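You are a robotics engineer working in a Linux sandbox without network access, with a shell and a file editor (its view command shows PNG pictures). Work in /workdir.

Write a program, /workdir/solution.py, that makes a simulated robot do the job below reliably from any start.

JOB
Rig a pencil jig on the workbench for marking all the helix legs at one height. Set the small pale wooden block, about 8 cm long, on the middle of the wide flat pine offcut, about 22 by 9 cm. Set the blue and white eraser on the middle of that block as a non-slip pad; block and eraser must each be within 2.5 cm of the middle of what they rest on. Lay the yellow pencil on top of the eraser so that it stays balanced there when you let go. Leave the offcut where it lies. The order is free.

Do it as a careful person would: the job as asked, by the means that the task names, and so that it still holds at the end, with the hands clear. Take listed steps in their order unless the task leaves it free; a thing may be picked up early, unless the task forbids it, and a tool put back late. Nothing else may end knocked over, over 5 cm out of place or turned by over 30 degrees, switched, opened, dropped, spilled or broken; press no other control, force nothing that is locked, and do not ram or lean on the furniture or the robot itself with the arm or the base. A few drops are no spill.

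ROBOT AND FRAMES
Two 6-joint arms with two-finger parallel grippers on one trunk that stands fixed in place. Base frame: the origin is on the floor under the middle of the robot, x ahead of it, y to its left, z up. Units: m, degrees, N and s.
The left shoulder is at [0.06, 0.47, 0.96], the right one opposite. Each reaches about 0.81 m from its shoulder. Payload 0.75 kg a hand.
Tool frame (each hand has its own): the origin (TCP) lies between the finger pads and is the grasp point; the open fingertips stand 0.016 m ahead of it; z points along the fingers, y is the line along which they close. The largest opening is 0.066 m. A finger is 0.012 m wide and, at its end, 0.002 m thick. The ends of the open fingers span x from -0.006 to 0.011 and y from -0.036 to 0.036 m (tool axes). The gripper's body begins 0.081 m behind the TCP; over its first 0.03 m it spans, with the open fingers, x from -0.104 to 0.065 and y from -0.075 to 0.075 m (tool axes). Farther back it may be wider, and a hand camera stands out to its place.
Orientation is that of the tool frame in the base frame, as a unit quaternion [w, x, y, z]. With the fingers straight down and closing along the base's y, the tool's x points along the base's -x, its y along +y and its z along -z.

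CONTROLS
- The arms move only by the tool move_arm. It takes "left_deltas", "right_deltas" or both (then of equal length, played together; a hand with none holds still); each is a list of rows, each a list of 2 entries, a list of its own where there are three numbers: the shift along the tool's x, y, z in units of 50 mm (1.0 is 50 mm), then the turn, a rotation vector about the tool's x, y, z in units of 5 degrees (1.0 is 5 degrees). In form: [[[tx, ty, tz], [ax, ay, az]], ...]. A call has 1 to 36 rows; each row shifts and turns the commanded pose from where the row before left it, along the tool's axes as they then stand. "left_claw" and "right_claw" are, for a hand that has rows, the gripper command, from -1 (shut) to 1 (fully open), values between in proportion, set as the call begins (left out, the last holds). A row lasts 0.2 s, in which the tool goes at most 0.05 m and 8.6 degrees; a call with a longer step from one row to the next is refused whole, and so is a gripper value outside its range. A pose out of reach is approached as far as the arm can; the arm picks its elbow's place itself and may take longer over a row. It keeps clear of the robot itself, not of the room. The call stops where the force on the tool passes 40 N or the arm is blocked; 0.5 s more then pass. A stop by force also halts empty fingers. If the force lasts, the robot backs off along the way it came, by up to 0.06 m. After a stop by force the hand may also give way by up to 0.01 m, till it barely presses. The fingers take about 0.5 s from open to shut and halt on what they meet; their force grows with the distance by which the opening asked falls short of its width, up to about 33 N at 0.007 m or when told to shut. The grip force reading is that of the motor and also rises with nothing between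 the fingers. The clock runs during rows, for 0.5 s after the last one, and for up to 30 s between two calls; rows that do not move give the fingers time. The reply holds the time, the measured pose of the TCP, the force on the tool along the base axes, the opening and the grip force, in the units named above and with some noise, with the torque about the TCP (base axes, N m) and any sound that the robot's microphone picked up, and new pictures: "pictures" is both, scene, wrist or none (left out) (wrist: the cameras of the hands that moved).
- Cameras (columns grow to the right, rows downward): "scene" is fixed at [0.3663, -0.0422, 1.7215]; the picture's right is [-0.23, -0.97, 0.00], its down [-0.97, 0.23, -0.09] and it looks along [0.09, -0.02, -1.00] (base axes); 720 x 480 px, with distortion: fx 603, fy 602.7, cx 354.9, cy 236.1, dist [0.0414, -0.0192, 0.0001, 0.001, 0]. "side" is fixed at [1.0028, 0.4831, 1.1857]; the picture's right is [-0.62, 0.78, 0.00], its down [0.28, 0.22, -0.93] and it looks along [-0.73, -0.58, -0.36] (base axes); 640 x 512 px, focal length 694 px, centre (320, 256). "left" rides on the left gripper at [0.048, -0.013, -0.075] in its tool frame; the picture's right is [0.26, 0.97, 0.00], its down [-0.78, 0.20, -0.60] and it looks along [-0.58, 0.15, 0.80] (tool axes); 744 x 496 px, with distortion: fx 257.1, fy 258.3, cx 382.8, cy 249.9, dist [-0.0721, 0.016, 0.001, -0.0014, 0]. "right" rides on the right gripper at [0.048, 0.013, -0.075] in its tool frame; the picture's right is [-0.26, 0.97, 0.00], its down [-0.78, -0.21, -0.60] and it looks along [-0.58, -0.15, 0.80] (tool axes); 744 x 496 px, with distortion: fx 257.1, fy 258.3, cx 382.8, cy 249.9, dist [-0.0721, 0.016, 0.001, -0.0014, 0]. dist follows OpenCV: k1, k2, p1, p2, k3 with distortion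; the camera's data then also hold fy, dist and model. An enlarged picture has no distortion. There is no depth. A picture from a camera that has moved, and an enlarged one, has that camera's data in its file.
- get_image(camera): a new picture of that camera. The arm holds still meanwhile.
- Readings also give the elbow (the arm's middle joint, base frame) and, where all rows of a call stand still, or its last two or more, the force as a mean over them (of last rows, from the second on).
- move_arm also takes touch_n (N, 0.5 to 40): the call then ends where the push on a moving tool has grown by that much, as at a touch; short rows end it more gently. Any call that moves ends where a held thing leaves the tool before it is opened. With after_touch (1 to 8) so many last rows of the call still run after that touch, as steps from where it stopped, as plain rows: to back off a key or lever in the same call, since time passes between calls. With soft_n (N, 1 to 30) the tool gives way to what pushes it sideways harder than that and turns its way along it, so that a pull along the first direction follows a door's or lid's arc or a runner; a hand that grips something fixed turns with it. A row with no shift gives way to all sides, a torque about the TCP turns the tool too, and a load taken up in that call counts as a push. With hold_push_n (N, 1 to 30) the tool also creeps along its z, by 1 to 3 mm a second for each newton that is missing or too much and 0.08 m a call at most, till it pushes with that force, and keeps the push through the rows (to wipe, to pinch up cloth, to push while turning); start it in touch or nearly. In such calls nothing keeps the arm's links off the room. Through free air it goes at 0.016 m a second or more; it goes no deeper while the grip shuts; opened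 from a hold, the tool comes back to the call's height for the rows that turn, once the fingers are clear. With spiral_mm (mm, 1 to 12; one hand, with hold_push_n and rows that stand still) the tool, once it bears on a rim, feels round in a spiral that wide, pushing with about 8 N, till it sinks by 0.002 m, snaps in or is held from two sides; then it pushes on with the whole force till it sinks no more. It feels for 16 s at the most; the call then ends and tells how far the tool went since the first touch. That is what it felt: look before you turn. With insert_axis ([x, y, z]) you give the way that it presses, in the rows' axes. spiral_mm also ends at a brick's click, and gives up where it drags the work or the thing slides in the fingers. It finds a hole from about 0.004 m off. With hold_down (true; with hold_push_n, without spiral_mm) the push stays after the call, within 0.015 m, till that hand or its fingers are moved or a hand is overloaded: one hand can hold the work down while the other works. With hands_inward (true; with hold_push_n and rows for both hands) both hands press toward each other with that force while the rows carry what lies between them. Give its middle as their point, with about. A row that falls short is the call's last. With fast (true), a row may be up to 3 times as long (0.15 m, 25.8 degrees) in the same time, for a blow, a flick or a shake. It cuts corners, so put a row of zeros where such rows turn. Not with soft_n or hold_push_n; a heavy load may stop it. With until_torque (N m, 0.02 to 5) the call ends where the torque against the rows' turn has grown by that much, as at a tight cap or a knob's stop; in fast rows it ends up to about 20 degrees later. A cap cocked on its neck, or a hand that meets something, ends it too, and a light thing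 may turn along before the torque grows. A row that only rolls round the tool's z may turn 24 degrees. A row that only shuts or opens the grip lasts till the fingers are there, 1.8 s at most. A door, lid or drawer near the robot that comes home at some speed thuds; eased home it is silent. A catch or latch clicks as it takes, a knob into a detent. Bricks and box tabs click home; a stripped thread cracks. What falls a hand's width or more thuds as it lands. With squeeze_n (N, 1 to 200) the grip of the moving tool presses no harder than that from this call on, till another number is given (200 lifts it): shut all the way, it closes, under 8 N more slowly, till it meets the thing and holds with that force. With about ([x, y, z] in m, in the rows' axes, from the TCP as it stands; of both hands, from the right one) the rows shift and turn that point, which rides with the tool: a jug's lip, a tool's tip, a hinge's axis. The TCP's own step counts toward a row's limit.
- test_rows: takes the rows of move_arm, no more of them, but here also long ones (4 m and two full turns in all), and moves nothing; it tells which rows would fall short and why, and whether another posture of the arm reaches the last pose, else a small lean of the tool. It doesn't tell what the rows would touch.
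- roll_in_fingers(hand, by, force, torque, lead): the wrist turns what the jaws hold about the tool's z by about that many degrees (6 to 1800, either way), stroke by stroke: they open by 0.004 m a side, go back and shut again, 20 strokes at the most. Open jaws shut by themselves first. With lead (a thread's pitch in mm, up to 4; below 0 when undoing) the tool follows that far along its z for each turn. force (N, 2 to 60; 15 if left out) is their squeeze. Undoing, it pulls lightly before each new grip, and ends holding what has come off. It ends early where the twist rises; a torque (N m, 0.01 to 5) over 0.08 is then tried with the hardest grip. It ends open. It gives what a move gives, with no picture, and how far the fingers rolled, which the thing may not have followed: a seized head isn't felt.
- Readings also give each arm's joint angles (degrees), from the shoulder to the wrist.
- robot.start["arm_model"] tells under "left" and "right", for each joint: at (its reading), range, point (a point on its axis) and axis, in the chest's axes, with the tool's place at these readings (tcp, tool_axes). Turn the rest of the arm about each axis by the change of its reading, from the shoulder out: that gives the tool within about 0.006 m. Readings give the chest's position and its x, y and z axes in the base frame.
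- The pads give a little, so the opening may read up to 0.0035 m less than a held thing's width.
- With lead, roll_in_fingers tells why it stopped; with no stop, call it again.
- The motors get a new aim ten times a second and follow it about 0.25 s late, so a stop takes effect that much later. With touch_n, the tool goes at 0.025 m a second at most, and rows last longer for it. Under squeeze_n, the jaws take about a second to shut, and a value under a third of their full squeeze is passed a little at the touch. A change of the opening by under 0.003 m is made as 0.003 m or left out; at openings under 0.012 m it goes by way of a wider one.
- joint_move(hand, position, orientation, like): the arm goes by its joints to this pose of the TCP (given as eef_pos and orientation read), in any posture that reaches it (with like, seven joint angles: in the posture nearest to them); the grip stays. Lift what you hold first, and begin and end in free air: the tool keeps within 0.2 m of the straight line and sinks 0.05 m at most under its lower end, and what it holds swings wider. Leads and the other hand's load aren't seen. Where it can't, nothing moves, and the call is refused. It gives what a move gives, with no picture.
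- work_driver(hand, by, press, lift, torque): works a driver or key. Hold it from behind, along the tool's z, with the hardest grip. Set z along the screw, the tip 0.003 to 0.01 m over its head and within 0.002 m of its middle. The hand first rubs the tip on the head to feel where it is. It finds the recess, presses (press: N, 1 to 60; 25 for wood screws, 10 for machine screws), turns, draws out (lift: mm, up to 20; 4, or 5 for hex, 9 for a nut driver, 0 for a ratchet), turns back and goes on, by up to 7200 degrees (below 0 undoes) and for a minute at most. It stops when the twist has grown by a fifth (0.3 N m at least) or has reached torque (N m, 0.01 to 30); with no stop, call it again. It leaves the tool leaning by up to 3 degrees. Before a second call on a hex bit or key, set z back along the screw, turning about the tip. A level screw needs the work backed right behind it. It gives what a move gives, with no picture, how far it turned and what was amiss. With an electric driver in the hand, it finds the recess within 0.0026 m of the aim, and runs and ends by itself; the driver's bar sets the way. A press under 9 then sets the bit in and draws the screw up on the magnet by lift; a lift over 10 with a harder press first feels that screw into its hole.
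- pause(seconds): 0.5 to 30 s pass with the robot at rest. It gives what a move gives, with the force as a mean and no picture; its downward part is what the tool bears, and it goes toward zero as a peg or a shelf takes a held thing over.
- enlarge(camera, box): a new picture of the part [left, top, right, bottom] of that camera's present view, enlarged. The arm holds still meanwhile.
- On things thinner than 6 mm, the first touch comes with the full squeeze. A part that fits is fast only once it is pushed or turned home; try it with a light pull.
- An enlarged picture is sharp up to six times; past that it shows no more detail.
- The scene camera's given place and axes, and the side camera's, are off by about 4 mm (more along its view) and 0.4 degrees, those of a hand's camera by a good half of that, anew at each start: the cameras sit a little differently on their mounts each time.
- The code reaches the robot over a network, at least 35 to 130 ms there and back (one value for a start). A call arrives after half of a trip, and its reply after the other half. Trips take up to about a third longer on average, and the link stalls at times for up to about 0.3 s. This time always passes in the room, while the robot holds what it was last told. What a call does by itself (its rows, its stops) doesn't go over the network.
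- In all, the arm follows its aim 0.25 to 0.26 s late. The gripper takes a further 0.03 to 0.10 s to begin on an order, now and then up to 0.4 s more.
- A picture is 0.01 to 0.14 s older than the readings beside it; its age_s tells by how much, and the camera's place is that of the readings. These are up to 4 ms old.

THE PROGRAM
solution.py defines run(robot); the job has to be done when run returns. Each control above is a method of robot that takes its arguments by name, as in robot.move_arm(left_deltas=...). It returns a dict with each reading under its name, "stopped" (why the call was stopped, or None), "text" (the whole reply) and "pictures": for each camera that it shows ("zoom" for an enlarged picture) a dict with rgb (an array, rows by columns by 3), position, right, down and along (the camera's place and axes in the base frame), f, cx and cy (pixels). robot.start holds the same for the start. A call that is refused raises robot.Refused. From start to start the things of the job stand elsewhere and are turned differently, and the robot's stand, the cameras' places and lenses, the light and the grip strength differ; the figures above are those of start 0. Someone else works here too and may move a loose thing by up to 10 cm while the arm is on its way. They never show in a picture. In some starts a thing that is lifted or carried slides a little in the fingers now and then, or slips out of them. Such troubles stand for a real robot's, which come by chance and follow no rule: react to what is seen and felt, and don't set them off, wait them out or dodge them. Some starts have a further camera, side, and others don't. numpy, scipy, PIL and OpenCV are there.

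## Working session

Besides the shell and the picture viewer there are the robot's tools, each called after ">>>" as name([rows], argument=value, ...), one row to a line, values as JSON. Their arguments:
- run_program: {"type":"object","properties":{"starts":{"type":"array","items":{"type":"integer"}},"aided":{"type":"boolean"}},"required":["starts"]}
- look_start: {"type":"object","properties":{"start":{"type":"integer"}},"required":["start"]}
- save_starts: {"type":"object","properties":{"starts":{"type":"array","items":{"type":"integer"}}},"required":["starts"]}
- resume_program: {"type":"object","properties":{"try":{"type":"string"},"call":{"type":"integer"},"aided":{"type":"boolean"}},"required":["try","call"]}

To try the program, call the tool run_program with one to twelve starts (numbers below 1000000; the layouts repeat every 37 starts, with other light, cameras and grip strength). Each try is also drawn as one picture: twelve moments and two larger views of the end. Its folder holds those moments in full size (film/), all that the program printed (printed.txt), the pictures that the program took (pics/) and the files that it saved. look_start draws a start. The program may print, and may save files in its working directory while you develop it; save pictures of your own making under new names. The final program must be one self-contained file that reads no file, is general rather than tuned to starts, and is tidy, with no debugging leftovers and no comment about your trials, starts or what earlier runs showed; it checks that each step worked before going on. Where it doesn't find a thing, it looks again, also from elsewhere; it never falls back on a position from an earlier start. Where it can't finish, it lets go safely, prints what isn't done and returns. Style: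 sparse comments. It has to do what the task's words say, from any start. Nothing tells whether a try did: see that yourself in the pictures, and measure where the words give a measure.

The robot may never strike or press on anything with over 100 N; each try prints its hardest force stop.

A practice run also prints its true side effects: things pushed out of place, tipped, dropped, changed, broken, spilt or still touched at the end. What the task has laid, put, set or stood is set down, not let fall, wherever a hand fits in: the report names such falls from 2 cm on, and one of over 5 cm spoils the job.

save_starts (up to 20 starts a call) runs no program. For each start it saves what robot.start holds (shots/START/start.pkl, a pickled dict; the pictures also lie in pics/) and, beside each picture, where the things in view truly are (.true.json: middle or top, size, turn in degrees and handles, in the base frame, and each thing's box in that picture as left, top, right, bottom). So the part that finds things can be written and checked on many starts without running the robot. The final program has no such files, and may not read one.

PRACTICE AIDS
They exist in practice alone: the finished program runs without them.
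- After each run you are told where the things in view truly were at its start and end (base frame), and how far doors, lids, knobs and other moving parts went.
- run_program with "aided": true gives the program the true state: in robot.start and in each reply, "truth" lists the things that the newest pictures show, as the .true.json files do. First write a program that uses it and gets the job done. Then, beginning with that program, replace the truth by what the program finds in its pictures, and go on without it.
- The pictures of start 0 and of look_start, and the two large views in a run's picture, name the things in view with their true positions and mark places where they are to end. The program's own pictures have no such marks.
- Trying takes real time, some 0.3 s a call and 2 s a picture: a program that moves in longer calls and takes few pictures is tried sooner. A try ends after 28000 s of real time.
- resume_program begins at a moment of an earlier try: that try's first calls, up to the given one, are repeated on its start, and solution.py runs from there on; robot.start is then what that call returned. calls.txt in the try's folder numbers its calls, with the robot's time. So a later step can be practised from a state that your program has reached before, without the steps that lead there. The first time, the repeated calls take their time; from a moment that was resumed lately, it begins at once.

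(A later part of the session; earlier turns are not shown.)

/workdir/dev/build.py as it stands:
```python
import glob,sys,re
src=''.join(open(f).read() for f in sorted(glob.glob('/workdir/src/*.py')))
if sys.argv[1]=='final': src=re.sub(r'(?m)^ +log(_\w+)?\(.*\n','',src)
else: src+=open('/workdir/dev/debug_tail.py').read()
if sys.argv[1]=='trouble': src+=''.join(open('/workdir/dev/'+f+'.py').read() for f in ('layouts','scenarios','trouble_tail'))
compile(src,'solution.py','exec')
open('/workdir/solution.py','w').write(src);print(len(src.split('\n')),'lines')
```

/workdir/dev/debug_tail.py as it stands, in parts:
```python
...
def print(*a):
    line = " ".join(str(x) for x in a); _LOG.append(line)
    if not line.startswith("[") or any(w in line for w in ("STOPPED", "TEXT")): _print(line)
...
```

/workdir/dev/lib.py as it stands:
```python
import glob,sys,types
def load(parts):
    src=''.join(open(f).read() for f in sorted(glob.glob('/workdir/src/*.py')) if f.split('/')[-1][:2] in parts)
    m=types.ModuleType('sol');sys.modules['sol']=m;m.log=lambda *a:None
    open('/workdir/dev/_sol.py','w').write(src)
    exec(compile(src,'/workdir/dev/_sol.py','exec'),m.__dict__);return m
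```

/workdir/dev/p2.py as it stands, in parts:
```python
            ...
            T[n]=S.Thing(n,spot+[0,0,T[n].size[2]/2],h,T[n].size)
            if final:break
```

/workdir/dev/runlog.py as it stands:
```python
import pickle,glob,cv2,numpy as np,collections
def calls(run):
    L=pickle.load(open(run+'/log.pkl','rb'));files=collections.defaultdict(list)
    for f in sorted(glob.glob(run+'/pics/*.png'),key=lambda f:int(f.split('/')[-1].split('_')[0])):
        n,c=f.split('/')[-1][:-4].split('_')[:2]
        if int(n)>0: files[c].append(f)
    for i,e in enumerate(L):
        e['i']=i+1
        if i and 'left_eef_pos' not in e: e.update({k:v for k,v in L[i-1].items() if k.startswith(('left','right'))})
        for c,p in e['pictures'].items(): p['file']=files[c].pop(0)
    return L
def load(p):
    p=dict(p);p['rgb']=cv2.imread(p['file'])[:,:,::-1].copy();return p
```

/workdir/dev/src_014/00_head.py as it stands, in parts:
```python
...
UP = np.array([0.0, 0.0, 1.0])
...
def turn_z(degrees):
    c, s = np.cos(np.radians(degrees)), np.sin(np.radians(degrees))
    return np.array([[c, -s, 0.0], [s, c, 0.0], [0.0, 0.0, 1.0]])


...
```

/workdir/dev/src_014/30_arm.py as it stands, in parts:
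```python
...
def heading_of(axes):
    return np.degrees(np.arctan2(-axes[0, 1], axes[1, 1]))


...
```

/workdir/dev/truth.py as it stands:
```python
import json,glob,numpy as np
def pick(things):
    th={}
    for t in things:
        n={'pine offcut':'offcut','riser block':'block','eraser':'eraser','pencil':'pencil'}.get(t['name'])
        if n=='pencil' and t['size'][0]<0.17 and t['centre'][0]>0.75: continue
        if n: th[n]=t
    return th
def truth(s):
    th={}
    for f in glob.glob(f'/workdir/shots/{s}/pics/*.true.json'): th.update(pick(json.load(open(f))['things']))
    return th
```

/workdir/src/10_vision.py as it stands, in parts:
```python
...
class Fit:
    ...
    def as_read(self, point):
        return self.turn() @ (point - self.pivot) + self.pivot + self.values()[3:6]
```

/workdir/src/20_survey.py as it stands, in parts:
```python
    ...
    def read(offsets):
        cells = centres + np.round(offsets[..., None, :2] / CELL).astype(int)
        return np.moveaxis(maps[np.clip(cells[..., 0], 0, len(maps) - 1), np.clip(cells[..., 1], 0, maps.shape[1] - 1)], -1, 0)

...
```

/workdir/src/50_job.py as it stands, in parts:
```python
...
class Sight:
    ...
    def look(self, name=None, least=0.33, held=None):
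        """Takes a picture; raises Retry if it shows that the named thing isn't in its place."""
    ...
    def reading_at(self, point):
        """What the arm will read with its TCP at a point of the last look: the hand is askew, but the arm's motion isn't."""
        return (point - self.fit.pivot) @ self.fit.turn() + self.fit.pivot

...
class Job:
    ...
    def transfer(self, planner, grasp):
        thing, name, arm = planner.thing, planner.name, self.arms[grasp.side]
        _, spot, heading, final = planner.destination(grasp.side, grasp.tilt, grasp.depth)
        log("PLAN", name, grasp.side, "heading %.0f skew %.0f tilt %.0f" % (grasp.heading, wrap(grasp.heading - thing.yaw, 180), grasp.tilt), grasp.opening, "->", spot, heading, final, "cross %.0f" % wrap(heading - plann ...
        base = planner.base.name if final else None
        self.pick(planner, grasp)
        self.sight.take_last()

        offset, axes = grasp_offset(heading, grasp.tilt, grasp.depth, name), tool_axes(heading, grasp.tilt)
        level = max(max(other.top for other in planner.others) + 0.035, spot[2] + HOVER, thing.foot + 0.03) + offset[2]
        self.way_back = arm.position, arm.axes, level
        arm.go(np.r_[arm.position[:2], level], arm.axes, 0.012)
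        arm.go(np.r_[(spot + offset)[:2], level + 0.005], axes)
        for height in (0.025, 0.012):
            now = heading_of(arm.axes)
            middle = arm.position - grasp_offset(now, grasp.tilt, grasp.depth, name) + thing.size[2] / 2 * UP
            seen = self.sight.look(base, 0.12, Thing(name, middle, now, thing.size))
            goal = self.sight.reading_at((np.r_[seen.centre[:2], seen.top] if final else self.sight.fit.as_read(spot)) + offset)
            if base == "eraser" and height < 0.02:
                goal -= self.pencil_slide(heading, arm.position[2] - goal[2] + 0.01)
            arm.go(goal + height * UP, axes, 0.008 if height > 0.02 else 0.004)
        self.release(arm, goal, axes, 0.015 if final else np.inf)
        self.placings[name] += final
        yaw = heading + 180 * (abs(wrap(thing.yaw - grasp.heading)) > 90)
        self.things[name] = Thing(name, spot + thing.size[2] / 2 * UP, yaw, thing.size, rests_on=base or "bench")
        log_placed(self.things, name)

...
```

```bash
cd /workdir/dev; cat bias3.py; python bias3.py '018_*'; grep -h "SLIDE" ../runs/018_*/log.txt
```

```text
from runlog import *
from truth import pick
import lib,sys
S=lib.load(['00','10','20','30'])
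R=S.Rotation
def pose(e,s): return np.array(e[s+'_eef_pos']),R.from_quat(np.roll(e[s+'_orientation'],-1)).as_matrix()
X=[]
for d in sorted(sum([glob.glob('/workdir/runs/'+a) for a in sys.argv[1:]],[])):
    L=calls(d);look=None
    for e in L:
        if 'fit' in e: look=e if e['fit']['holding'] and e['fit']['name'] else None;continue
        if look and e['call']=='get_image' and list(e['pictures'])[0] in('left','right'):
            f=look['fit'];s=list(e['pictures'])[0];P0,A0=pose(look,s);P1,A1=pose(e,s);t0,t1=pick(look['truth']),pick(e['truth']);n,b=f['holding'],f['name'];look=None
            if not all(k in t for k in(n,b) for t in(t0,t1)): continue
            H=S.turn_z(S.heading_of(A0));v=f['values'];rot=H.T@v[:3]
            dr=H.T@(P1-P0)*1000;dt=H.T@(np.array(t1[n]['centre'])-t0[n]['centre'])*1000
            fin=H.T@(np.array(t1[n]['centre'])-t1[b]['centre'])*1000
            print(d[-11:],s[0],n[:3],'rot',np.degrees(rot).round(1),'read',dr.round(1),'true-read',(dt-dr).round(1),'final',fin[:2].round(1))
            X.append([*np.degrees(rot[:2]),*dr,*(dt-dr),*fin[:2]])
X=np.array(X);ok=np.abs(X[:,9])<15;X=X[ok]
print('final lat std',X[:,9].std(),'vs rot',np.polyfit(X[:,0],X[:,9],1),'resid',(X[:,9]-np.polyval(np.polyfit(X[:,0],X[:,9],1),X[:,0])).std())
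print('true-read lat vs rot',np.polyfit(X[:,0],X[:,6],1),X[:,6].std())
print('read lat vs rot',np.polyfit(X[:,0],X[:,3],1))
print('final along',X[:,8].mean(),X[:,8].std(),np.polyfit(X[:,1],X[:,8],1))
018_start37 l blo rot [-3.3 -3.1  1.7] read [  4.4  -0.2 -29.8] true-read [ 0.6 -0.5 -0.2] final [12.7 -2. ]
018_start37 l era rot [-3.  -3.5  2.3] read [  0.2  -2.2 -23.6] true-read [ 1.   0.7 -0.4] final [ 2.4 -3.2]
018_start37 l pen rot [-2.5 -3.1  2.6] read [  2.1  -1.8 -22.8] true-read [0.5 0.  0.8] final [-3. -1.]
018_start38 r blo rot [-2.8 -3.2  1.9] read [  0.6   0.6 -27.9] true-read [ 0.   0.2 -0.1] final [ 1.8 -2.6]
018_start38 r era rot [-2.8 -2.7  2.4] read [ -0.1   0.6 -16.1] true-read [ 0.7  0.2 -0.9] final [-2.6 -1.8]
018_start38 r pen rot [-3.1 -3.1  1.7] read [  2.6   3.2 -24. ] true-read [ 0.7 -0.6  0. ] final [ 3. -1.]
018_start39 l blo rot [-0.1  0.2 -1.9] read [  3.6   0.3 -21.7] true-read [-0.5  0.3 -0.3] final [4.5 3.4]
018_start39 l era rot [-0.4 -0.8 -2.9] read [  0.7  -1.5 -19.9] true-read [2.3 0.5 3.9] final [ 3. -2.]
018_start39 l pen rot [-0.2 -0.9 -2.7] read [  1.6   2.  -25.5] true-read [0.4 0.  0.5] final [-1. -1.]
018_start41 l blo rot [-6.1  1.1  4.3] read [  1.3   1.4 -28.5] true-read [-0.3 -1.1  0.5] final [ 1.3 -4.8]
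018_start41 l era rot [-6.1 -0.6  4.2] read [  2.8  -0.8 -20.9] true-read [-0.2 -0.3  0.9] final [ 0.6 -4.1]
018_start41 l pen rot [-5.4 -1.   3.8] read [  0.7  -1.4 -24.8] true-read [-0.6 -0.8  0.8] final [-3.8 -3.4]
018_start74 l blo rot [-3.4 -3.4  2.8] read [  1.2   0.6 -30.8] true-read [ 0.6  0.4 -0.2] final [ 5.1 -2.8]
018_start74 l era rot [-3.3 -3.4  2.8] read [  3.9  -1.9 -24.9] true-read [ 0.9  0.6 -0.1] final [ 0.3 -3.6]
018_start74 l pen rot [-1.5 -3.5  3.7] read [  3.8  -2.3 -26.4] true-read [-0.3  0.1  0.4] final [ 0.  -1.4]
018_start75 r blo rot [-1.5 -2.2  3.5] read [  1.9   4.8 -28.7] true-read [ 0.6 -1.4  0.7] final [8. 1.]
018_start75 r era rot [-2.9 -2.7  1.9] read [  1.3   2.7 -15.5] true-read [ 1.3 -0.9 -0.5] final [-4.4  0.9]
018_start75 r pen rot [-2.5 -3.3  1.4] read [  1.4   3.6 -23.9] true-read [ 0.4 -1.2 -0.1] final [1.4 0.2]
018_start76 l blo rot [-0.3 -0.3 -2.3] read [  1.9  -0.9 -21.5] true-read [ 1.1 -0.1 -3.5] final [12.  5.]
018_start76 l pen rot [-0.  -0.3 -2.6] read [ -0.2   1.2 -24.8] true-read [ 1.  -0.1 -0.2] final [-1.9 -1.3]
018_start77 r blo rot [ 2.3  3.1 -0.1] read [  1.7   1.6 -20.4] true-read [-0.8 -0.5  0.4] final [-1.  -0.1]
018_start77 l era rot [ 3.  -0.5  2.9] read [  1.4   1.5 -27.6] true-read [ 0.1  0.2 -0.4] final [5.9 2.6]
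018_start77 l pen rot [ 3.1 -0.3  2.1] read [  6.3  -3.9 -24.7] true-read [ 1.2  0.8 -0.3] final [ 0.7 -1.2]
018_start78 l blo rot [-6.3  0.7  4.2] read [  5.4  -3.2 -26.3] true-read [-0.3 -0.6  0.3] final [ 5.  -6.9]
018_start78 l era rot [-6.1 -0.7  4. ] read [  0.5   1.7 -23.6] true-read [ 0.1 -0.4  0.6] final [-1.1 -2.6]
018_start78 l pen rot [-4.6 -0.3  4.4] read [  0.6  -0.6 -29. ] true-read [-0.2 -0.3 -1. ] final [-2.6 -4.3]
018_start79 l blo rot [ 1.4 -1.3  0.3] read [ -0.1   1.8 -30.8] true-read [ 0.1 -0.4  0.8] final [2.1 2.1]
018_start79 l era rot [ 2.1 -0.7  0.4] read [ -1.7  -0.7 -24.4] true-read [ 1.9 -0.7  1.4] final [2.6 1.8]
018_start79 l pen rot [ 1.9 -1.8 -0. ] read [ 12.1   2.5 -24.9] true-read [ 0.3  0.5 -1.1] final [6.  2.9]
018_start80 l blo rot [-2.2 -2.6  0.1] read [  0.8  -1.9 -29.4] true-read [-0.3 -0.1 -0.6] final [ 5.9 -2.6]
018_start80 l era rot [-1.8 -3.3 -0.1] read [ -0.9  -0.3 -26.4] true-read [-0.1 -0.1 -0.6] final [ 2.1 -2.4]
018_start80 l pen rot [-1.6 -3.1  1.1] read [  8.2  -1.9 -27. ] true-read [1.1 0.3 0. ] final [ 5.6 -3.1]
018_start81 l blo rot [ 2.1 -1.3 -2.3] read [  2.3  -0.9 -25.2] true-read [ 0.4 -0.3  1.2] final [ 0.9 -0.4]
018_start81 l era rot [ 2.  -1.4 -2.7] read [  3.3   0.2 -21.1] true-read [-0.2 -0.4  0.1] final [-1.3 -0.6]
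018_start81 l pen rot [ 1.7 -1.1 -2.9] read [  0.1  -0.4 -22.7] true-read [-0.1  0.4 -0.3] final [-0.4 -0.9]
final lat std 2.493606527453989 vs rot [ 0.6318687  -0.19825839] resid 1.7848002100812093
true-read lat vs rot [ 0.06076264 -0.06367442] 0.5478148838887873
read lat vs rot [0.0482271  0.17721701]
final along 1.9965264147187984 3.9617100160471055 [-0.24454404  1.61590547]
[222 296] SLIDE [-3.7 -0.8 -0. ] q 0.66 true [-3.6 -0.2 33. ]
[267 361] SLIDE [-1.7 -5.3 -0. ] q 0.68 true [ 0.6 -4.2 34. ]
[423 609] SLIDE [-2.1 -2.6 -0. ] q 0.66 true [-2. -3. 35.]
[132 156] SLIDE [-4.3 -2.8 -0. ] q 0.62 true [-5.7 -2.1 36. ]
[164 201] SLIDE [-1.9 -0.6 -0. ] q 0.59 true [-2.6 -1.5 35. ]
[211 265] SLIDE [-0.7 -0.5 -0. ] q 0.69 true [-1.4  0.  36. ]
[213 282] SLIDE [-1.2 -1.9 -0. ] q 0.68 true [ 0.8 -0.6 33. ]
[221 303] SLIDE [-1.2 -2.8  0. ] q 0.69 true [-1.7 -2.2 34. ]
[167 229] SLIDE [-5.6  2.   0. ] q 0.58 true [-5.8  1.6 34. ]
[132 176] SLIDE [-5.6 -4.8  0. ] q 0.66 true [-4.8 -4.1 36. ]
[164 222] SLIDE [-3.3 -3.   0. ] q 0.68 true [-3.3 -2.5 39. ]
[316 426] SLIDE [-9.8  1.9  0. ] q 0.48 true [-5.   0.1 35. ]
[191 225] SLIDE [-2.7 -2.8  0. ] q 0.67 true [-0.5 -1.3 35. ]
[271 334] SLIDE [-5.1 -2.1  0. ] q 0.68 true [-2.8 -1.1 37. ]
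[157 210] SLIDE [-1.7 -2.1 -0. ] q 0.68 true [ 1.5 -1.7 33. ]
```

```bash
cd /workdir/dev && cat > bias4.py <<'E'
from runlog import *
from truth import pick
import lib,sys
S=lib.load(['00','10','20','30','40'])
R=S.Rotation
def pose(e,s): return np.array(e[s+'_eef_pos']),R.from_quat(np.roll(e[s+'_orientation'],-1)).as_matrix()
X=[];N=[]
for d in sorted(sum([glob.glob('/workdir/runs/'+a) for a in sys.argv[1:]],[])):
    L=calls(d);look=None
    for e in L:
        if 'fit' in e: look=e if e['fit']['holding'] and e['fit']['name'] else None;continue
        if look and e['call']=='get_image' and list(e['pictures'])[0] in('left','right'):
            f=look['fit'];s=list(e['pictures'])[0];P0,A0=pose(look,s);P1,A1=pose(e,s);t0,t1=pick(look['truth']),pick(e['truth']);n,b=f['holding'],f['name'];look=None
            if not all(k in t for k in(n,b) for t in(t0,t1)): continue
            H=S.turn_z(S.heading_of(A0));v=f['values'];rot=H.T@v[:3];Rm=R.from_rotvec(v[:3]).as_matrix()
            i=[t['name'] for t in f['things']].index(b);B=f['things'][i];c=B['centre']+v[6+4*i:9+4*i]
            top=c+B['size'][2]/2*S.UP
            d_top=H.T@(Rm@(top-f['pivot'])+v[3:6])*1000        # as read, from TCP
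            d_true=H.T@(Rm.T@(H@d_top))
            need=H.T@(np.array(t0[b]['centre'])+B['size'][2]/2*S.UP-t0[n]['centre'])*1000
            held=d_true-need      # held centre relative to TCP, true axes
            held_hand=H.T@Rm@H@held
            dr=H.T@(P1-P0)*1000;fin=H.T@(np.array(t1[n]['centre'])-t1[b]['centre'])*1000
            X.append([*np.degrees(rot),*held,*held_hand,*dr,*d_top,*d_true,*fin[:2],s=='left',*(H.T@v[3:6]*1000)]);N.append(n)
X=np.array(X);N=np.array(N)
for n in ('block','eraser','pencil'):
    x=X[(N==n)&(np.abs(X[:,19])<15)]
    print(n,len(x))
    for lab,k in (('held true',4),('held in hand',7),('read',10),('d_top',13),('d_true',16),('final',19)):
        p=np.polyfit(x[:,0],x[:,k],1);print('  ',lab,p.round(2),'resid %.1f'%(x[:,k]-np.polyval(p,x[:,0])).std(),'z mean %.1f'%x[:,min(k+1,19)].mean())
E
python bias4.py '018_*'; python bias4.py '014_*' '010_*'
```

```text
block 12
   held true [0.17 0.95] resid 2.3 z mean -8.8
   held in hand [0.23 0.99] resid 2.1 z mean -8.6
   read [0.19 0.66] resid 1.9 z mean -26.8
   d_top [0.41 0.67] resid 1.0 z mean -56.8
   d_true [-0.51  0.7 ] resid 0.9 z mean -56.8
   final [0.9  0.62] resid 2.1 z mean -0.9
eraser 11
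   held true [-0.08 -0.47] resid 1.2 z mean -17.7
   held in hand [ 0.21 -0.4 ] resid 1.2 z mean -17.5
   read [ 0.01 -0.05] resid 1.5 z mean -22.2
   d_top [ 0.06 -0.17] resid 0.8 z mean -47.4
   d_true [-0.72 -0.29] resid 0.7 z mean -47.6
   final [ 0.55 -0.39] resid 1.3 z mean -1.4
pencil 12
   held true [-0.19 -0.72] resid 1.2 z mean -16.0
   held in hand [ 0.07 -0.74] resid 1.2 z mean -15.9
   read [-0.07 -0.06] resid 2.3 z mean -25.0
   d_top [0.3  0.27] resid 1.5 z mean -45.0
   d_true [-0.46  0.23] resid 1.6 z mean -45.2
   final [ 0.43 -0.77] resid 1.4 z mean -1.3
block 18
   held true [-0.2  -0.01] resid 1.8 z mean -8.0
   held in hand [-0.16  0.01] resid 1.7 z mean -8.0
   read [-0.82 -0.84] resid 2.4 z mean -26.4
   d_top [-0.67 -0.01] resid 1.3 z mean -55.7
   d_true [-1.57 -0.01] resid 1.2 z mean -55.6
   final [ 0.68 -0.86] resid 2.2 z mean -1.3
eraser 17
   held true [-0.28 -0.41] resid 1.8 z mean -16.7
   held in hand [-0.05 -0.47] resid 1.8 z mean -16.6
   read [-0.61 -0.51] resid 2.1 z mean -23.3
   d_top [-0.74 -0.  ] resid 1.3 z mean -47.5
   d_true [-1.51  0.01] resid 1.3 z mean -47.4
   final [ 0.74 -0.87] resid 2.3 z mean -1.4
pencil 19
   held true [-0.41 -0.52] resid 1.9 z mean -15.5
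   held in hand [-0.14 -0.61] resid 1.9 z mean -15.5
   read [-0.62 -0.83] resid 1.7 z mean -24.3
   d_top [-0.54 -0.06] resid 1.1 z mean -44.4
   d_true [-1.28 -0.06] resid 1.1 z mean -44.4
   final [ 0.27 -1.19] resid 2.4 z mean -1.4
```

```bash
cd /workdir && python - <<'E'
def sub(f,a,b,n=1):
    s=open(f).read(); assert s.count(a)==n,(f,a,s.count(a)); open(f,'w').write(s.replace(a,b))
J='src/50_job.py'
sub(J,"""            goal = self.sight.reading_at((np.r_[seen.centre[:2], seen.top] if final else self.sight.fit.as_read(spot)) + offset)
""","""            if final:
                goal = self.sight.reading_at(seen.centre + offset) + seen.size[2] / 2 * UP
            else:
                goal = self.sight.reading_at(self.sight.fit.as_read(spot) + offset)
""")
E
grep -n "SURVEY\|PLAN\|FORCED\|Trouble\|nudged\|PLACED\|SLIDE\|grip\|contact" runs/018_start79/log.txt | cut -c1-250 | sed -n 8,40p;  grep -n "SURVEY\|PLAN\|FORCED\|Trouble\|LOOK" runs/018_start38/log.txt | cut -c1-250 | sed -n 8,22p
```

```text
97:[43 61] PLAN eraser right heading 1 skew 0 tilt 25 0.056 -> [0.45 0.   0.8 ] 90.0 False cross -46
115:[61 84]   contact -1.1
125:[71 95]   grip 0.021 [-0.5  2.8 -0.4]
143:[88 116]   contact -1.4
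152:[96 125] PLACED eraser err [ 4.1 -6.  -1.5] yaw 1.0
183:[100 132] SURVEY offcut [0.554 0.188 0.81 ] 85 on bench [0, 0, 1] | block [0.558 0.188 0.838] -44 on offcut [1, 0, 0] | eraser [0.448 0.004 0.806] 90 on bench [1, -1, 0] | pencil [0.447 0.24  0.804] 101 on bench [-1, 3, 1]
185:[100 132] PLAN eraser left heading -90 skew -0 tilt 25 0.056 -> [0.5579 0.1877 0.857 ] -37.5 True cross 6
204:[119 158]   contact -0.8
214:[129 169]   grip 0.021 [ 2.4 -0.3  0.4]
221:[135 179] FORCED ('eraser', 'near', (0, 19, 6))
224:Trouble: forced drop of the eraser.
263:[142 188] SURVEY offcut [0.554 0.188 0.81 ] 85 on bench [0, 0, 1] | block [0.557 0.187 0.838] -42 on offcut [0, -1, 0] | eraser [0.588 0.214 0.825] 129 on offcut [1, -1, 0] | pencil [0.447 0.24  0.804] 101 on bench [-1, 3, 1]
265:[142 188] PLAN eraser left heading -81 skew -30 tilt 37 0.034 -> [0.5571 0.1868 0.857 ] -45.0 True cross -3
282:[159 215]   contact 9.4
289:[166 223]   grip 0.0 [ 5.  -3.7 10. ]
290:Trouble: the fingers didn't shut on the eraser.
329:[171 232] SURVEY offcut [0.554 0.188 0.81 ] 85 on bench [0, 0, 1] | block [0.557 0.187 0.838] -42 on offcut [0, 0, 0] | eraser [0.594 0.209 0.825] 129 on offcut [1, 0, 0] | pencil [0.447 0.24  0.804] 101 on bench [-1, 3, 1]
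331:[171 232] PLAN eraser left heading -81 skew -30 tilt 37 0.034 -> [0.5573 0.1865 0.857 ] -45.0 True cross -3
349:[189 258]   contact 9.4
359:[199 268]   grip 0.0 [ 3.6 -2.9 10.5]
360:Trouble: the fingers didn't shut on the eraser.
399:[204 278] SURVEY offcut [0.554 0.188 0.81 ] 85 on bench [0, 0, 1] | block [0.558 0.186 0.838] -42 on offcut [1, -1, 0] | eraser [0.597 0.207 0.825] 129 on offcut [1, 0, 0] | pencil [0.447 0.239 0.804] 101 on bench [-1, 2, 1]
401:[204 278] PLAN eraser left heading -75 skew -24 tilt 43 0.034 -> [0.5576 0.1865 0.857 ] -52.5 True cross -10
418:[221 304]   contact -0.8
430:[233 315]   grip 0.021 [-0.2 -1.8  0.2]
447:[249 332]   contact 0.3
459:[260 342] PLACED eraser err [ 1.2  0.9 -1.5] yaw 1.5
500:[264 348] SURVEY offcut [0.554 0.187 0.81 ] 85 on bench [-1, 0, 1] | block [0.555 0.185 0.838] -46 on offcut [1, -1, 0] | eraser [0.558 0.185 0.863] 128 on block [1, -1, 0] | pencil [0.447 0.24  0.804] 101 on bench [-1, 3, 1]
502:[264 348] PLAN pencil left heading -79 skew 0 tilt 19 0.036 -> [0.5583 0.1851 0.869 ] -52.5 True cross -0
520:[282 374]   contact -1.1
521:[284 378]   grip 0.0066 [ 1.4  1.5 -2.2]
523:[285 381] FORCED ('pencil', 'carry', 0.85)
526:Trouble: forced drop of the pencil.
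46:[23 33] LOOK offcut rot [-0.6 -3.9  1.8] t [ 0.8 -2.6  2.8] off 0.49 era nan pen 0.62 held [  4.  -10.7 -12.7] [0.076 0.038 0.038]
48:[24 35] FORCED ('block', 'near', (45, 10, 30))
51:Trouble: forced drop of the block.
80:[31 47] SURVEY offcut [ 0.581 -0.037  0.81 ] 178 on bench [-5, 13, 1] | block [0.6   0.037 0.829] 77 on an edge [-7, 18, -2] | eraser [ 0.463 -0.202  0.806] -0 on bench [-5, 13, 0] | pencil [0.536 0.156 0.804] 146 on bench [-6, 13, 1]
82:[31 47] PLAN block left heading -78 skew 25 tilt 46 0.066 -> [0.47 0.08 0.8 ] -120.0 False cross 62
84:[34 57] LOOK block rot [-3.7  2.2  3.1] t [ 8.8 -7.3  4.8] off 0.73 era 0.54 pen nan blo 0.53 
86:[36 59] LOOK block rot [-3.8  2.5  2.9] t [10.6 -7.8  4.2] off 0.70 era 0.54 pen nan blo 0.46 
88:[38 62] LOOK block rot [-3.9  2.2  3.2] t [ 9.9 -8.4  4.1] off 0.66 era nan pen nan blo 0.33 
89:Trouble: the block isn't where it should be.
119:[44 74] LOOK None rot [-2.3  0.2  1.7] t [  6.6 -14.6   5.9] off nan era nan pen 0.63 
123:[47 77] LOOK None rot [-4.   2.   1.5] t [ 3.2 -9.1 -4.5] off 0.73 era nan pen 0.59 
128:[51 84] LOOK None rot [-0.8 -2.8  2.4] t [  6.2 -11.   -0.5] off 0.70 era 0.58 pen nan 
132:[54 87] LOOK None rot [-0.  -3.2  2. ] t [ 4.2 -5.6  0.1] off 0.79 era 0.62 pen 0.62 
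137:[56 92] SURVEY 
164:[58 92] SURVEY offcut [ 0.581 -0.037  0.81 ] 178 on bench [-5, 13, 1] | block [0.6   0.037 0.829] 77 on an edge [-7, 18, -2] | eraser [ 0.463 -0.202  0.806] -0 on bench [-5, 13, 0] | pencil [0.536 0.156 0.804] 146 on bench [-6, 13, 1]
```

```bash
cd /workdir && python dev/build.py final && grep -n "log\|truth\|pickle\|open(" solution.py; awk 'length>130{print FILENAME": "FNR": "length}' solution.py | wc -l; awk 'length>130{print FNR": "length}' solution.py | tr '\n' ' '; python -m pyflakes solution.py 2>&1 | head; grep -n "#" solution.py
```

```text
1275 lines
116:        self.colour = np.log(np.dstack([rgb.mean(axis=2), rgb[..., 2] / rgb[..., 1], rgb[..., 0] / rgb[..., 1]]))
4
966: 144 1037: 133 1154: 134 1270: 139 
python3.13: No module named pyflakes
81:# ---------------------------------------------------------------- fitting outlines to pictures
382:# ---------------------------------------------------------------- finding the things
565:# ---------------------------------------------------------------- arms
742:# ---------------------------------------------------------------- planning
914:            # Leaning fingers touch it with a corner only, which doesn't turn it.
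974:# ---------------------------------------------------------------- the job
1097:        # What shows again where a close look didn't find it lies lower than it seems, or is something else.
```

>>> run_program(starts=[111,112,113,114,115,116,117,118,119,120,121,122])

```text
start 111: the program ran to its end; ended at 172 s after 139 calls; force stops 0; side effects: none; picture: runs/019_start111/film.png
truly, at the start (base frame, m): riser block middle [0.606, -0.089, 0.819], turned 0.0 degrees; pine offcut middle [0.52, 0.04, 0.809], turned 0.0 degrees; eraser middle [0.558, -0.21, 0.806], turned 0.0 degrees; pencil middle [0.48, 0.195, 0.803], turned -130.0 degrees
truly, at the end (base frame, m): riser block middle [0.522, 0.039, 0.838], turned 17.0 degrees; pine offcut middle [0.52, 0.04, 0.809], turned 0.0 degrees; eraser middle [0.525, 0.035, 0.863], turned 21.0 degrees; pencil middle [0.524, 0.036, 0.872], turned 180.0 degrees; tape measure middle [0.74, 0.57, 0.833], turned 70.0 degrees
truly, parts that move: second batten screw turns from 0 (shut) to 1800 (open) degrees: 1440 at the start, 1440 to 1440 on the way, 1440 at the end; first batten screw turns from 0 (shut) to 1800 (open) degrees: -0 at the start, -0 to -0 on the way, -0 at the end; second screw shank slides from 0 (shut) to 14 (open) mm: 11.2 at the start, 11.2 to 11.2 on the way, 11.2 at the end
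The jig is rigged.

start 112: the program ran to its end; ended at 230 s after 178 calls; force stops 0; side effects: none; picture: runs/019_start112/film.png
truly, at the start (base frame, m): riser block middle [0.637, -0.212, 0.819], turned 0.0 degrees; pine offcut middle [0.586, -0.05, 0.809], turned -2.0 degrees; eraser middle [0.468, -0.215, 0.806], turned 0.0 degrees; pencil middle [0.542, 0.143, 0.803], turned 146.0 degrees
truly, at the end (base frame, m): riser block middle [0.588, -0.05, 0.838], turned 35.0 degrees; pine offcut middle [0.586, -0.05, 0.809], turned -2.0 degrees; eraser middle [0.591, -0.048, 0.863], turned 36.0 degrees; pencil middle [0.593, -0.05, 0.872], turned 36.0 degrees
truly, parts that move: first batten screw turns from 0 (shut) to 1800 (open) degrees: -0 at the start, -0 to -0 on the way, -0 at the end; second batten screw turns from 0 (shut) to 1800 (open) degrees: 1440 at the start, 1440 to 1440 on the way, 1440 at the end; third batten screw turns from 0 (shut) to 1800 (open) degrees: 1440 at the start, 1440 to 1440 on the way, 1440 at the end; third screw shank slides from 0 (shut) to 14 (open) mm: 11.2 at the start, 11.2 to 11.2 on the way, 11.2 at the end
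The jig is rigged.

start 113: the program ran to its end; ended at 291 s after 233 calls; force stops 0; side effects: none; picture: runs/019_start113/film.png
truly, at the start (base frame, m): riser block middle [0.504, -0.068, 0.819], turned 0.0 degrees; pine offcut middle [0.522, 0.103, 0.809], turned 40.0 degrees; eraser middle [0.598, -0.257, 0.806], turned 0.0 degrees; pencil middle [0.471, 0.292, 0.803], turned -158.0 degrees
truly, at the end (base frame, m): riser block middle [0.528, 0.105, 0.838], turned 11.0 degrees; pine offcut middle [0.522, 0.103, 0.809], turned 40.0 degrees; eraser middle [0.527, 0.102, 0.863], turned -177.0 degrees; pencil middle [0.527, 0.098, 0.872], turned -177.0 degrees
truly, parts that move: first batten screw turns from 0 (shut) to 1800 (open) degrees: -0 at the start, -0 to -0 on the way, -0 at the end; second batten screw turns from 0 (shut) to 1800 (open) degrees: 1440 at the start, 1440 to 1440 on the way, 1440 at the end; second screw shank slides from 0 (shut) to 14 (open) mm: 11.2 at the start, 11.2 to 11.2 on the way, 11.2 at the end
Trouble: the eraser isn't in the fingers.
Trouble: the eraser isn't where it should be.
The jig is rigged.

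start 114: the program ran to its end; ended at 338 s after 267 calls; force stops 0; side effects: none; picture: runs/019_start114/film.png
truly, at the start (base frame, m): riser block middle [0.652, -0.134, 0.819], turned 0.0 degrees; pine offcut middle [0.492, 0.03, 0.809], turned 3.0 degrees; eraser middle [0.476, -0.057, 0.806], turned 0.0 degrees; pencil middle [0.472, 0.193, 0.803], turned 111.0 degrees
truly, at the end (base frame, m): riser block middle [0.498, 0.03, 0.838], turned 83.0 degrees; pine offcut middle [0.492, 0.03, 0.809], turned 3.0 degrees; eraser middle [0.492, 0.028, 0.863], turned 76.0 degrees; pencil middle [0.489, 0.031, 0.872], turned 88.0 degrees; tape measure middle [0.74, 0.57, 0.833], turned 70.0 degrees
truly, parts that move: first batten screw turns from 0 (shut) to 1800 (open) degrees: -0 at the start, -0 to -0 on the way, -0 at the end; second screw shank slides from 0 (shut) to 14 (open) mm: 11.2 at the start, 11.2 to 11.2 on the way, 11.2 at the end; spare bar clamp trigger turns from 0 (shut) to 22 (open) degrees: -0 at the start, -0 to -0 on the way, -0 at the end; spare bar clamp sliding jaw slides from 0 (shut) to 178 (open) mm: 55 at the start, 55 to 55 on the way, 55 at the end
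Trouble: there is no way to get at the eraser.
The jig is rigged.

start 115: the program ran to its end; ended at 168 s after 145 calls; force stops 0; side effects: none; picture: runs/019_start115/film.png
truly, at the start (base frame, m): riser block middle [0.497, -0.006, 0.819], turned 0.0 degrees; pine offcut middle [0.527, 0.151, 0.809], turned -9.0 degrees; eraser middle [0.443, 0.042, 0.806], turned 0.0 degrees; pencil middle [0.548, 0.317, 0.803], turned 149.0 degrees; sanding block middle [0.74, -0.72, 0.815], turned 10.0 degrees
truly, at the end (base frame, m): riser block middle [0.535, 0.148, 0.838], turned -16.0 degrees; pine offcut middle [0.527, 0.151, 0.809], turned -9.0 degrees; eraser middle [0.537, 0.148, 0.863], turned -27.0 degrees; pencil middle [0.538, 0.149, 0.872], turned 145.0 degrees
The jig is rigged.

start 116: the program ran to its end; ended at 249 s after 216 calls; force stops 0; side effects: none; picture: runs/019_start116/film.png
truly, at the start (base frame, m): riser block middle [0.48, -0.013, 0.819], turned 0.0 degrees; pine offcut middle [0.554, 0.188, 0.809], turned -96.0 degrees; eraser middle [0.566, -0.217, 0.806], turned 0.0 degrees; pencil middle [0.448, 0.237, 0.803], turned -79.0 degrees
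truly, at the end (base frame, m): riser block middle [0.557, 0.188, 0.838], turned -43.0 degrees; pine offcut middle [0.554, 0.188, 0.809], turned -96.0 degrees; eraser middle [0.558, 0.188, 0.863], turned 142.0 degrees; pencil middle [0.56, 0.192, 0.872], turned -38.0 degrees
truly, parts that move: first batten screw turns from 0 (shut) to 1800 (open) degrees: -0 at the start, -0 to -0 on the way, -0 at the end; second batten screw turns from 0 (shut) to 1800 (open) degrees: 1440 at the start, 1440 to 1440 on the way, 1440 at the end
The jig is rigged.

start 117: the program ran to its end; ended at 270 s after 218 calls; force stops 0; side effects: none; picture: runs/019_start117/film.png
truly, at the start (base frame, m): riser block middle [0.499, 0.108, 0.819], turned 0.0 degrees; pine offcut middle [0.518, 0.217, 0.809], turned 3.0 degrees; eraser middle [0.503, -0.139, 0.806], turned 0.0 degrees; pencil middle [0.474, 0.334, 0.803], turned 0.0 degrees
truly, at the end (base frame, m): riser block middle [0.525, 0.215, 0.838], turned -16.0 degrees; pine offcut middle [0.518, 0.217, 0.809], turned 3.0 degrees; eraser middle [0.527, 0.212, 0.863], turned 156.0 degrees; pencil middle [0.52, 0.214, 0.872], turned -23.0 degrees
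truly, parts that move: first batten screw turns from 0 (shut) to 1800 (open) degrees: -0 at the start, -0 to -0 on the way, -0 at the end; second screw shank slides from 0 (shut) to 14 (open) mm: 11.2 at the start, 11.2 to 11.2 on the way, 11.2 at the end
Trouble: the eraser isn't where it should be.
The jig is rigged.

start 118: the program ran to its end; ended at 256 s after 202 calls; force stops 0; side effects: none; picture: runs/019_start118/film.png
truly, at the start (base frame, m): riser block middle [0.522, -0.01, 0.819], turned 0.0 degrees; pine offcut middle [0.519, 0.155, 0.809], turned 11.0 degrees; eraser middle [0.488, -0.079, 0.806], turned 0.0 degrees; pencil middle [0.558, 0.368, 0.803], turned 2.0 degrees
truly, at the end (base frame, m): riser block middle [0.52, 0.154, 0.838], turned -2.0 degrees; pine offcut middle [0.519, 0.155, 0.809], turned 11.0 degrees; eraser middle [0.524, 0.154, 0.863], turned 174.0 degrees; pencil middle [0.529, 0.152, 0.872], turned -5.0 degrees
truly, parts that move: second screw shank slides from 0 (shut) to 14 (open) mm: 11.2 at the start, 11.2 to 11.2 on the way, 11.2 at the end; first batten screw turns from 0 (shut) to 1800 (open) degrees: -0 at the start, -0 to -0 on the way, -0 at the end
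The jig is rigged.

start 119: the program ran to its end; ended at 239 s after 184 calls; force stops 0; side effects: none; picture: runs/019_start119/film.png
truly, at the start (base frame, m): riser block middle [0.501, -0.096, 0.819], turned 0.0 degrees; pine offcut middle [0.549, 0.029, 0.809], turned 171.0 degrees; eraser middle [0.651, -0.101, 0.806], turned 0.0 degrees; pencil middle [0.488, 0.264, 0.803], turned 77.0 degrees
truly, at the end (base frame, m): riser block middle [0.554, 0.031, 0.838], turned 49.0 degrees; pine offcut middle [0.549, 0.029, 0.809], turned 171.0 degrees; eraser middle [0.557, 0.038, 0.863], turned 50.0 degrees; pencil middle [0.56, 0.042, 0.872], turned 48.0 degrees
truly, parts that move: second batten screw turns from 0 (shut) to 1800 (open) degrees: 1440 at the start, 1440 to 1440 on the way, 1440 at the end; first batten screw turns from 0 (shut) to 1800 (open) degrees: -0 at the start, -0 to -0 on the way, -0 at the end; second screw shank slides from 0 (shut) to 14 (open) mm: 11.2 at the start, 11.2 to 11.2 on the way, 11.2 at the end
The jig is rigged.

start 120: the program ran to its end; ended at 266 s after 216 calls; force stops 0; side effects: none; picture: runs/019_start120/film.png
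truly, at the start (base frame, m): riser block middle [0.624, 0.036, 0.819], turned 0.0 degrees; pine offcut middle [0.547, 0.169, 0.809], turned 15.0 degrees; eraser middle [0.612, -0.07, 0.806], turned 0.0 degrees; pencil middle [0.552, 0.282, 0.803], turned -170.0 degrees
truly, at the end (base frame, m): riser block middle [0.546, 0.17, 0.838], turned 15.0 degrees; pine offcut middle [0.547, 0.169, 0.809], turned 15.0 degrees; eraser middle [0.55, 0.17, 0.863], turned -175.0 degrees; pencil middle [0.551, 0.167, 0.872], turned -173.0 degrees
truly, parts that move: second batten screw turns from 0 (shut) to 1800 (open) degrees: 1440 at the start, 1440 to 1440 on the way, 1440 at the end; second screw shank slides from 0 (shut) to 14 (open) mm: 11.2 at the start, 11.2 to 11.2 on the way, 11.2 at the end; third screw shank slides from 0 (shut) to 14 (open) mm: 11.2 at the start, 11.2 to 11.2 on the way, 11.2 at the end; first batten screw turns from 0 (shut) to 1800 (open) degrees: -0 at the start, -0 to -0 on the way, -0 at the end
The jig is rigged.

start 121: the program ran to its end; ended at 194 s after 163 calls; force stops 0; side effects: none; picture: runs/019_start121/film.png
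truly, at the start (base frame, m): riser block middle [0.564, 0.024, 0.819], turned 0.0 degrees; pine offcut middle [0.531, 0.112, 0.809], turned -177.0 degrees; eraser middle [0.5, -0.038, 0.806], turned 0.0 degrees; pencil middle [0.528, 0.304, 0.803], turned 159.0 degrees
truly, at the end (base frame, m): riser block middle [0.533, 0.111, 0.838], turned -16.0 degrees; pine offcut middle [0.531, 0.112, 0.809], turned -177.0 degrees; eraser middle [0.535, 0.108, 0.863], turned -24.0 degrees; pencil middle [0.537, 0.107, 0.872], turned 156.0 degrees
truly, parts that move: second batten screw turns from 0 (shut) to 1800 (open) degrees: 1440 at the start, 1440 to 1440 on the way, 1440 at the end; third batten screw turns from 0 (shut) to 1800 (open) degrees: 1440 at the start, 1440 to 1440 on the way, 1440 at the end
The jig is rigged.

start 122: the program ran to its end; ended at 250 s after 199 calls; force stops 0; side effects: none; picture: runs/019_start122/film.png
truly, at the start (base frame, m): riser block middle [0.648, -0.137, 0.819], turned 0.0 degrees; pine offcut middle [0.581, 0.023, 0.809], turned 86.0 degrees; eraser middle [0.425, -0.168, 0.806], turned 0.0 degrees; pencil middle [0.444, 0.206, 0.803], turned -73.0 degrees
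truly, at the end (base frame, m): riser block middle [0.581, 0.029, 0.838], turned 50.0 degrees; pine offcut middle [0.581, 0.023, 0.809], turned 86.0 degrees; eraser middle [0.584, 0.025, 0.863], turned 144.0 degrees; pencil middle [0.587, 0.024, 0.872], turned -37.0 degrees
truly, parts that move: first batten screw turns from 0 (shut) to 1800 (open) degrees: -0 at the start, -0 to -0 on the way, -0 at the end
The jig is rigged.
```

```bash
cd /workdir && cp solution.py dev/final_019.py; ls runs/019_start114; ls runs/019_start114/pics | grep -v json | tr '\n' ' '; echo; ls runs/019_start113/pics | grep -v json | tr '\n' ' '
```

```text
calls.txt
film
film.png
pics
printed.txt
solution.py
000_left.png 000_right.png 000_scene.png 000_side.png 004_scene.png 008_right.png 010_right.png 012_right.png 015_right.png 026_right.png 028_right.png 062_scene.png 063_zoom.png 067_right.png 070_right.png 072_right.png 074_right.png 098_right.png 101_right.png 126_scene.png 127_zoom.png 131_left.png 133_left.png 135_left.png 137_left.png 152_left.png 154_left.png 155_zoom.png 178_scene.png 179_zoom.png 181_left.png 182_left.png 184_left.png 185_left.png 189_right.png 190_right.png 192_right.png 193_right.png 195_scene.png 196_zoom.png 199_left.png 202_left.png 204_left.png 206_left.png 222_left.png 224_left.png 241_scene.png 242_zoom.png 243_scene.png 244_zoom.png 247_left.png 249_left.png 251_left.png 253_left.png 270_left.png 272_left.png 273_zoom.png 301_scene.png 302_zoom.png 
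000_left.png 000_right.png 000_scene.png 000_side.png 004_scene.png 008_left.png 010_left.png 012_left.png 015_left.png 025_left.png 028_left.png 056_scene.png 057_zoom.png 061_right.png 063_right.png 065_right.png 068_right.png 096_scene.png 097_zoom.png 101_right.png 103_right.png 105_right.png 108_right.png 132_right.png 134_right.png 156_scene.png 157_zoom.png 160_left.png 163_left.png 166_scene.png 167_zoom.png 170_left.png 173_left.png 175_left.png 177_left.png 189_left.png 191_left.png 212_scene.png 213_zoom.png 216_left.png 218_left.png 220_left.png 223_left.png 237_left.png 239_left.png 240_zoom.png 263_scene.png 264_zoom.png 
```

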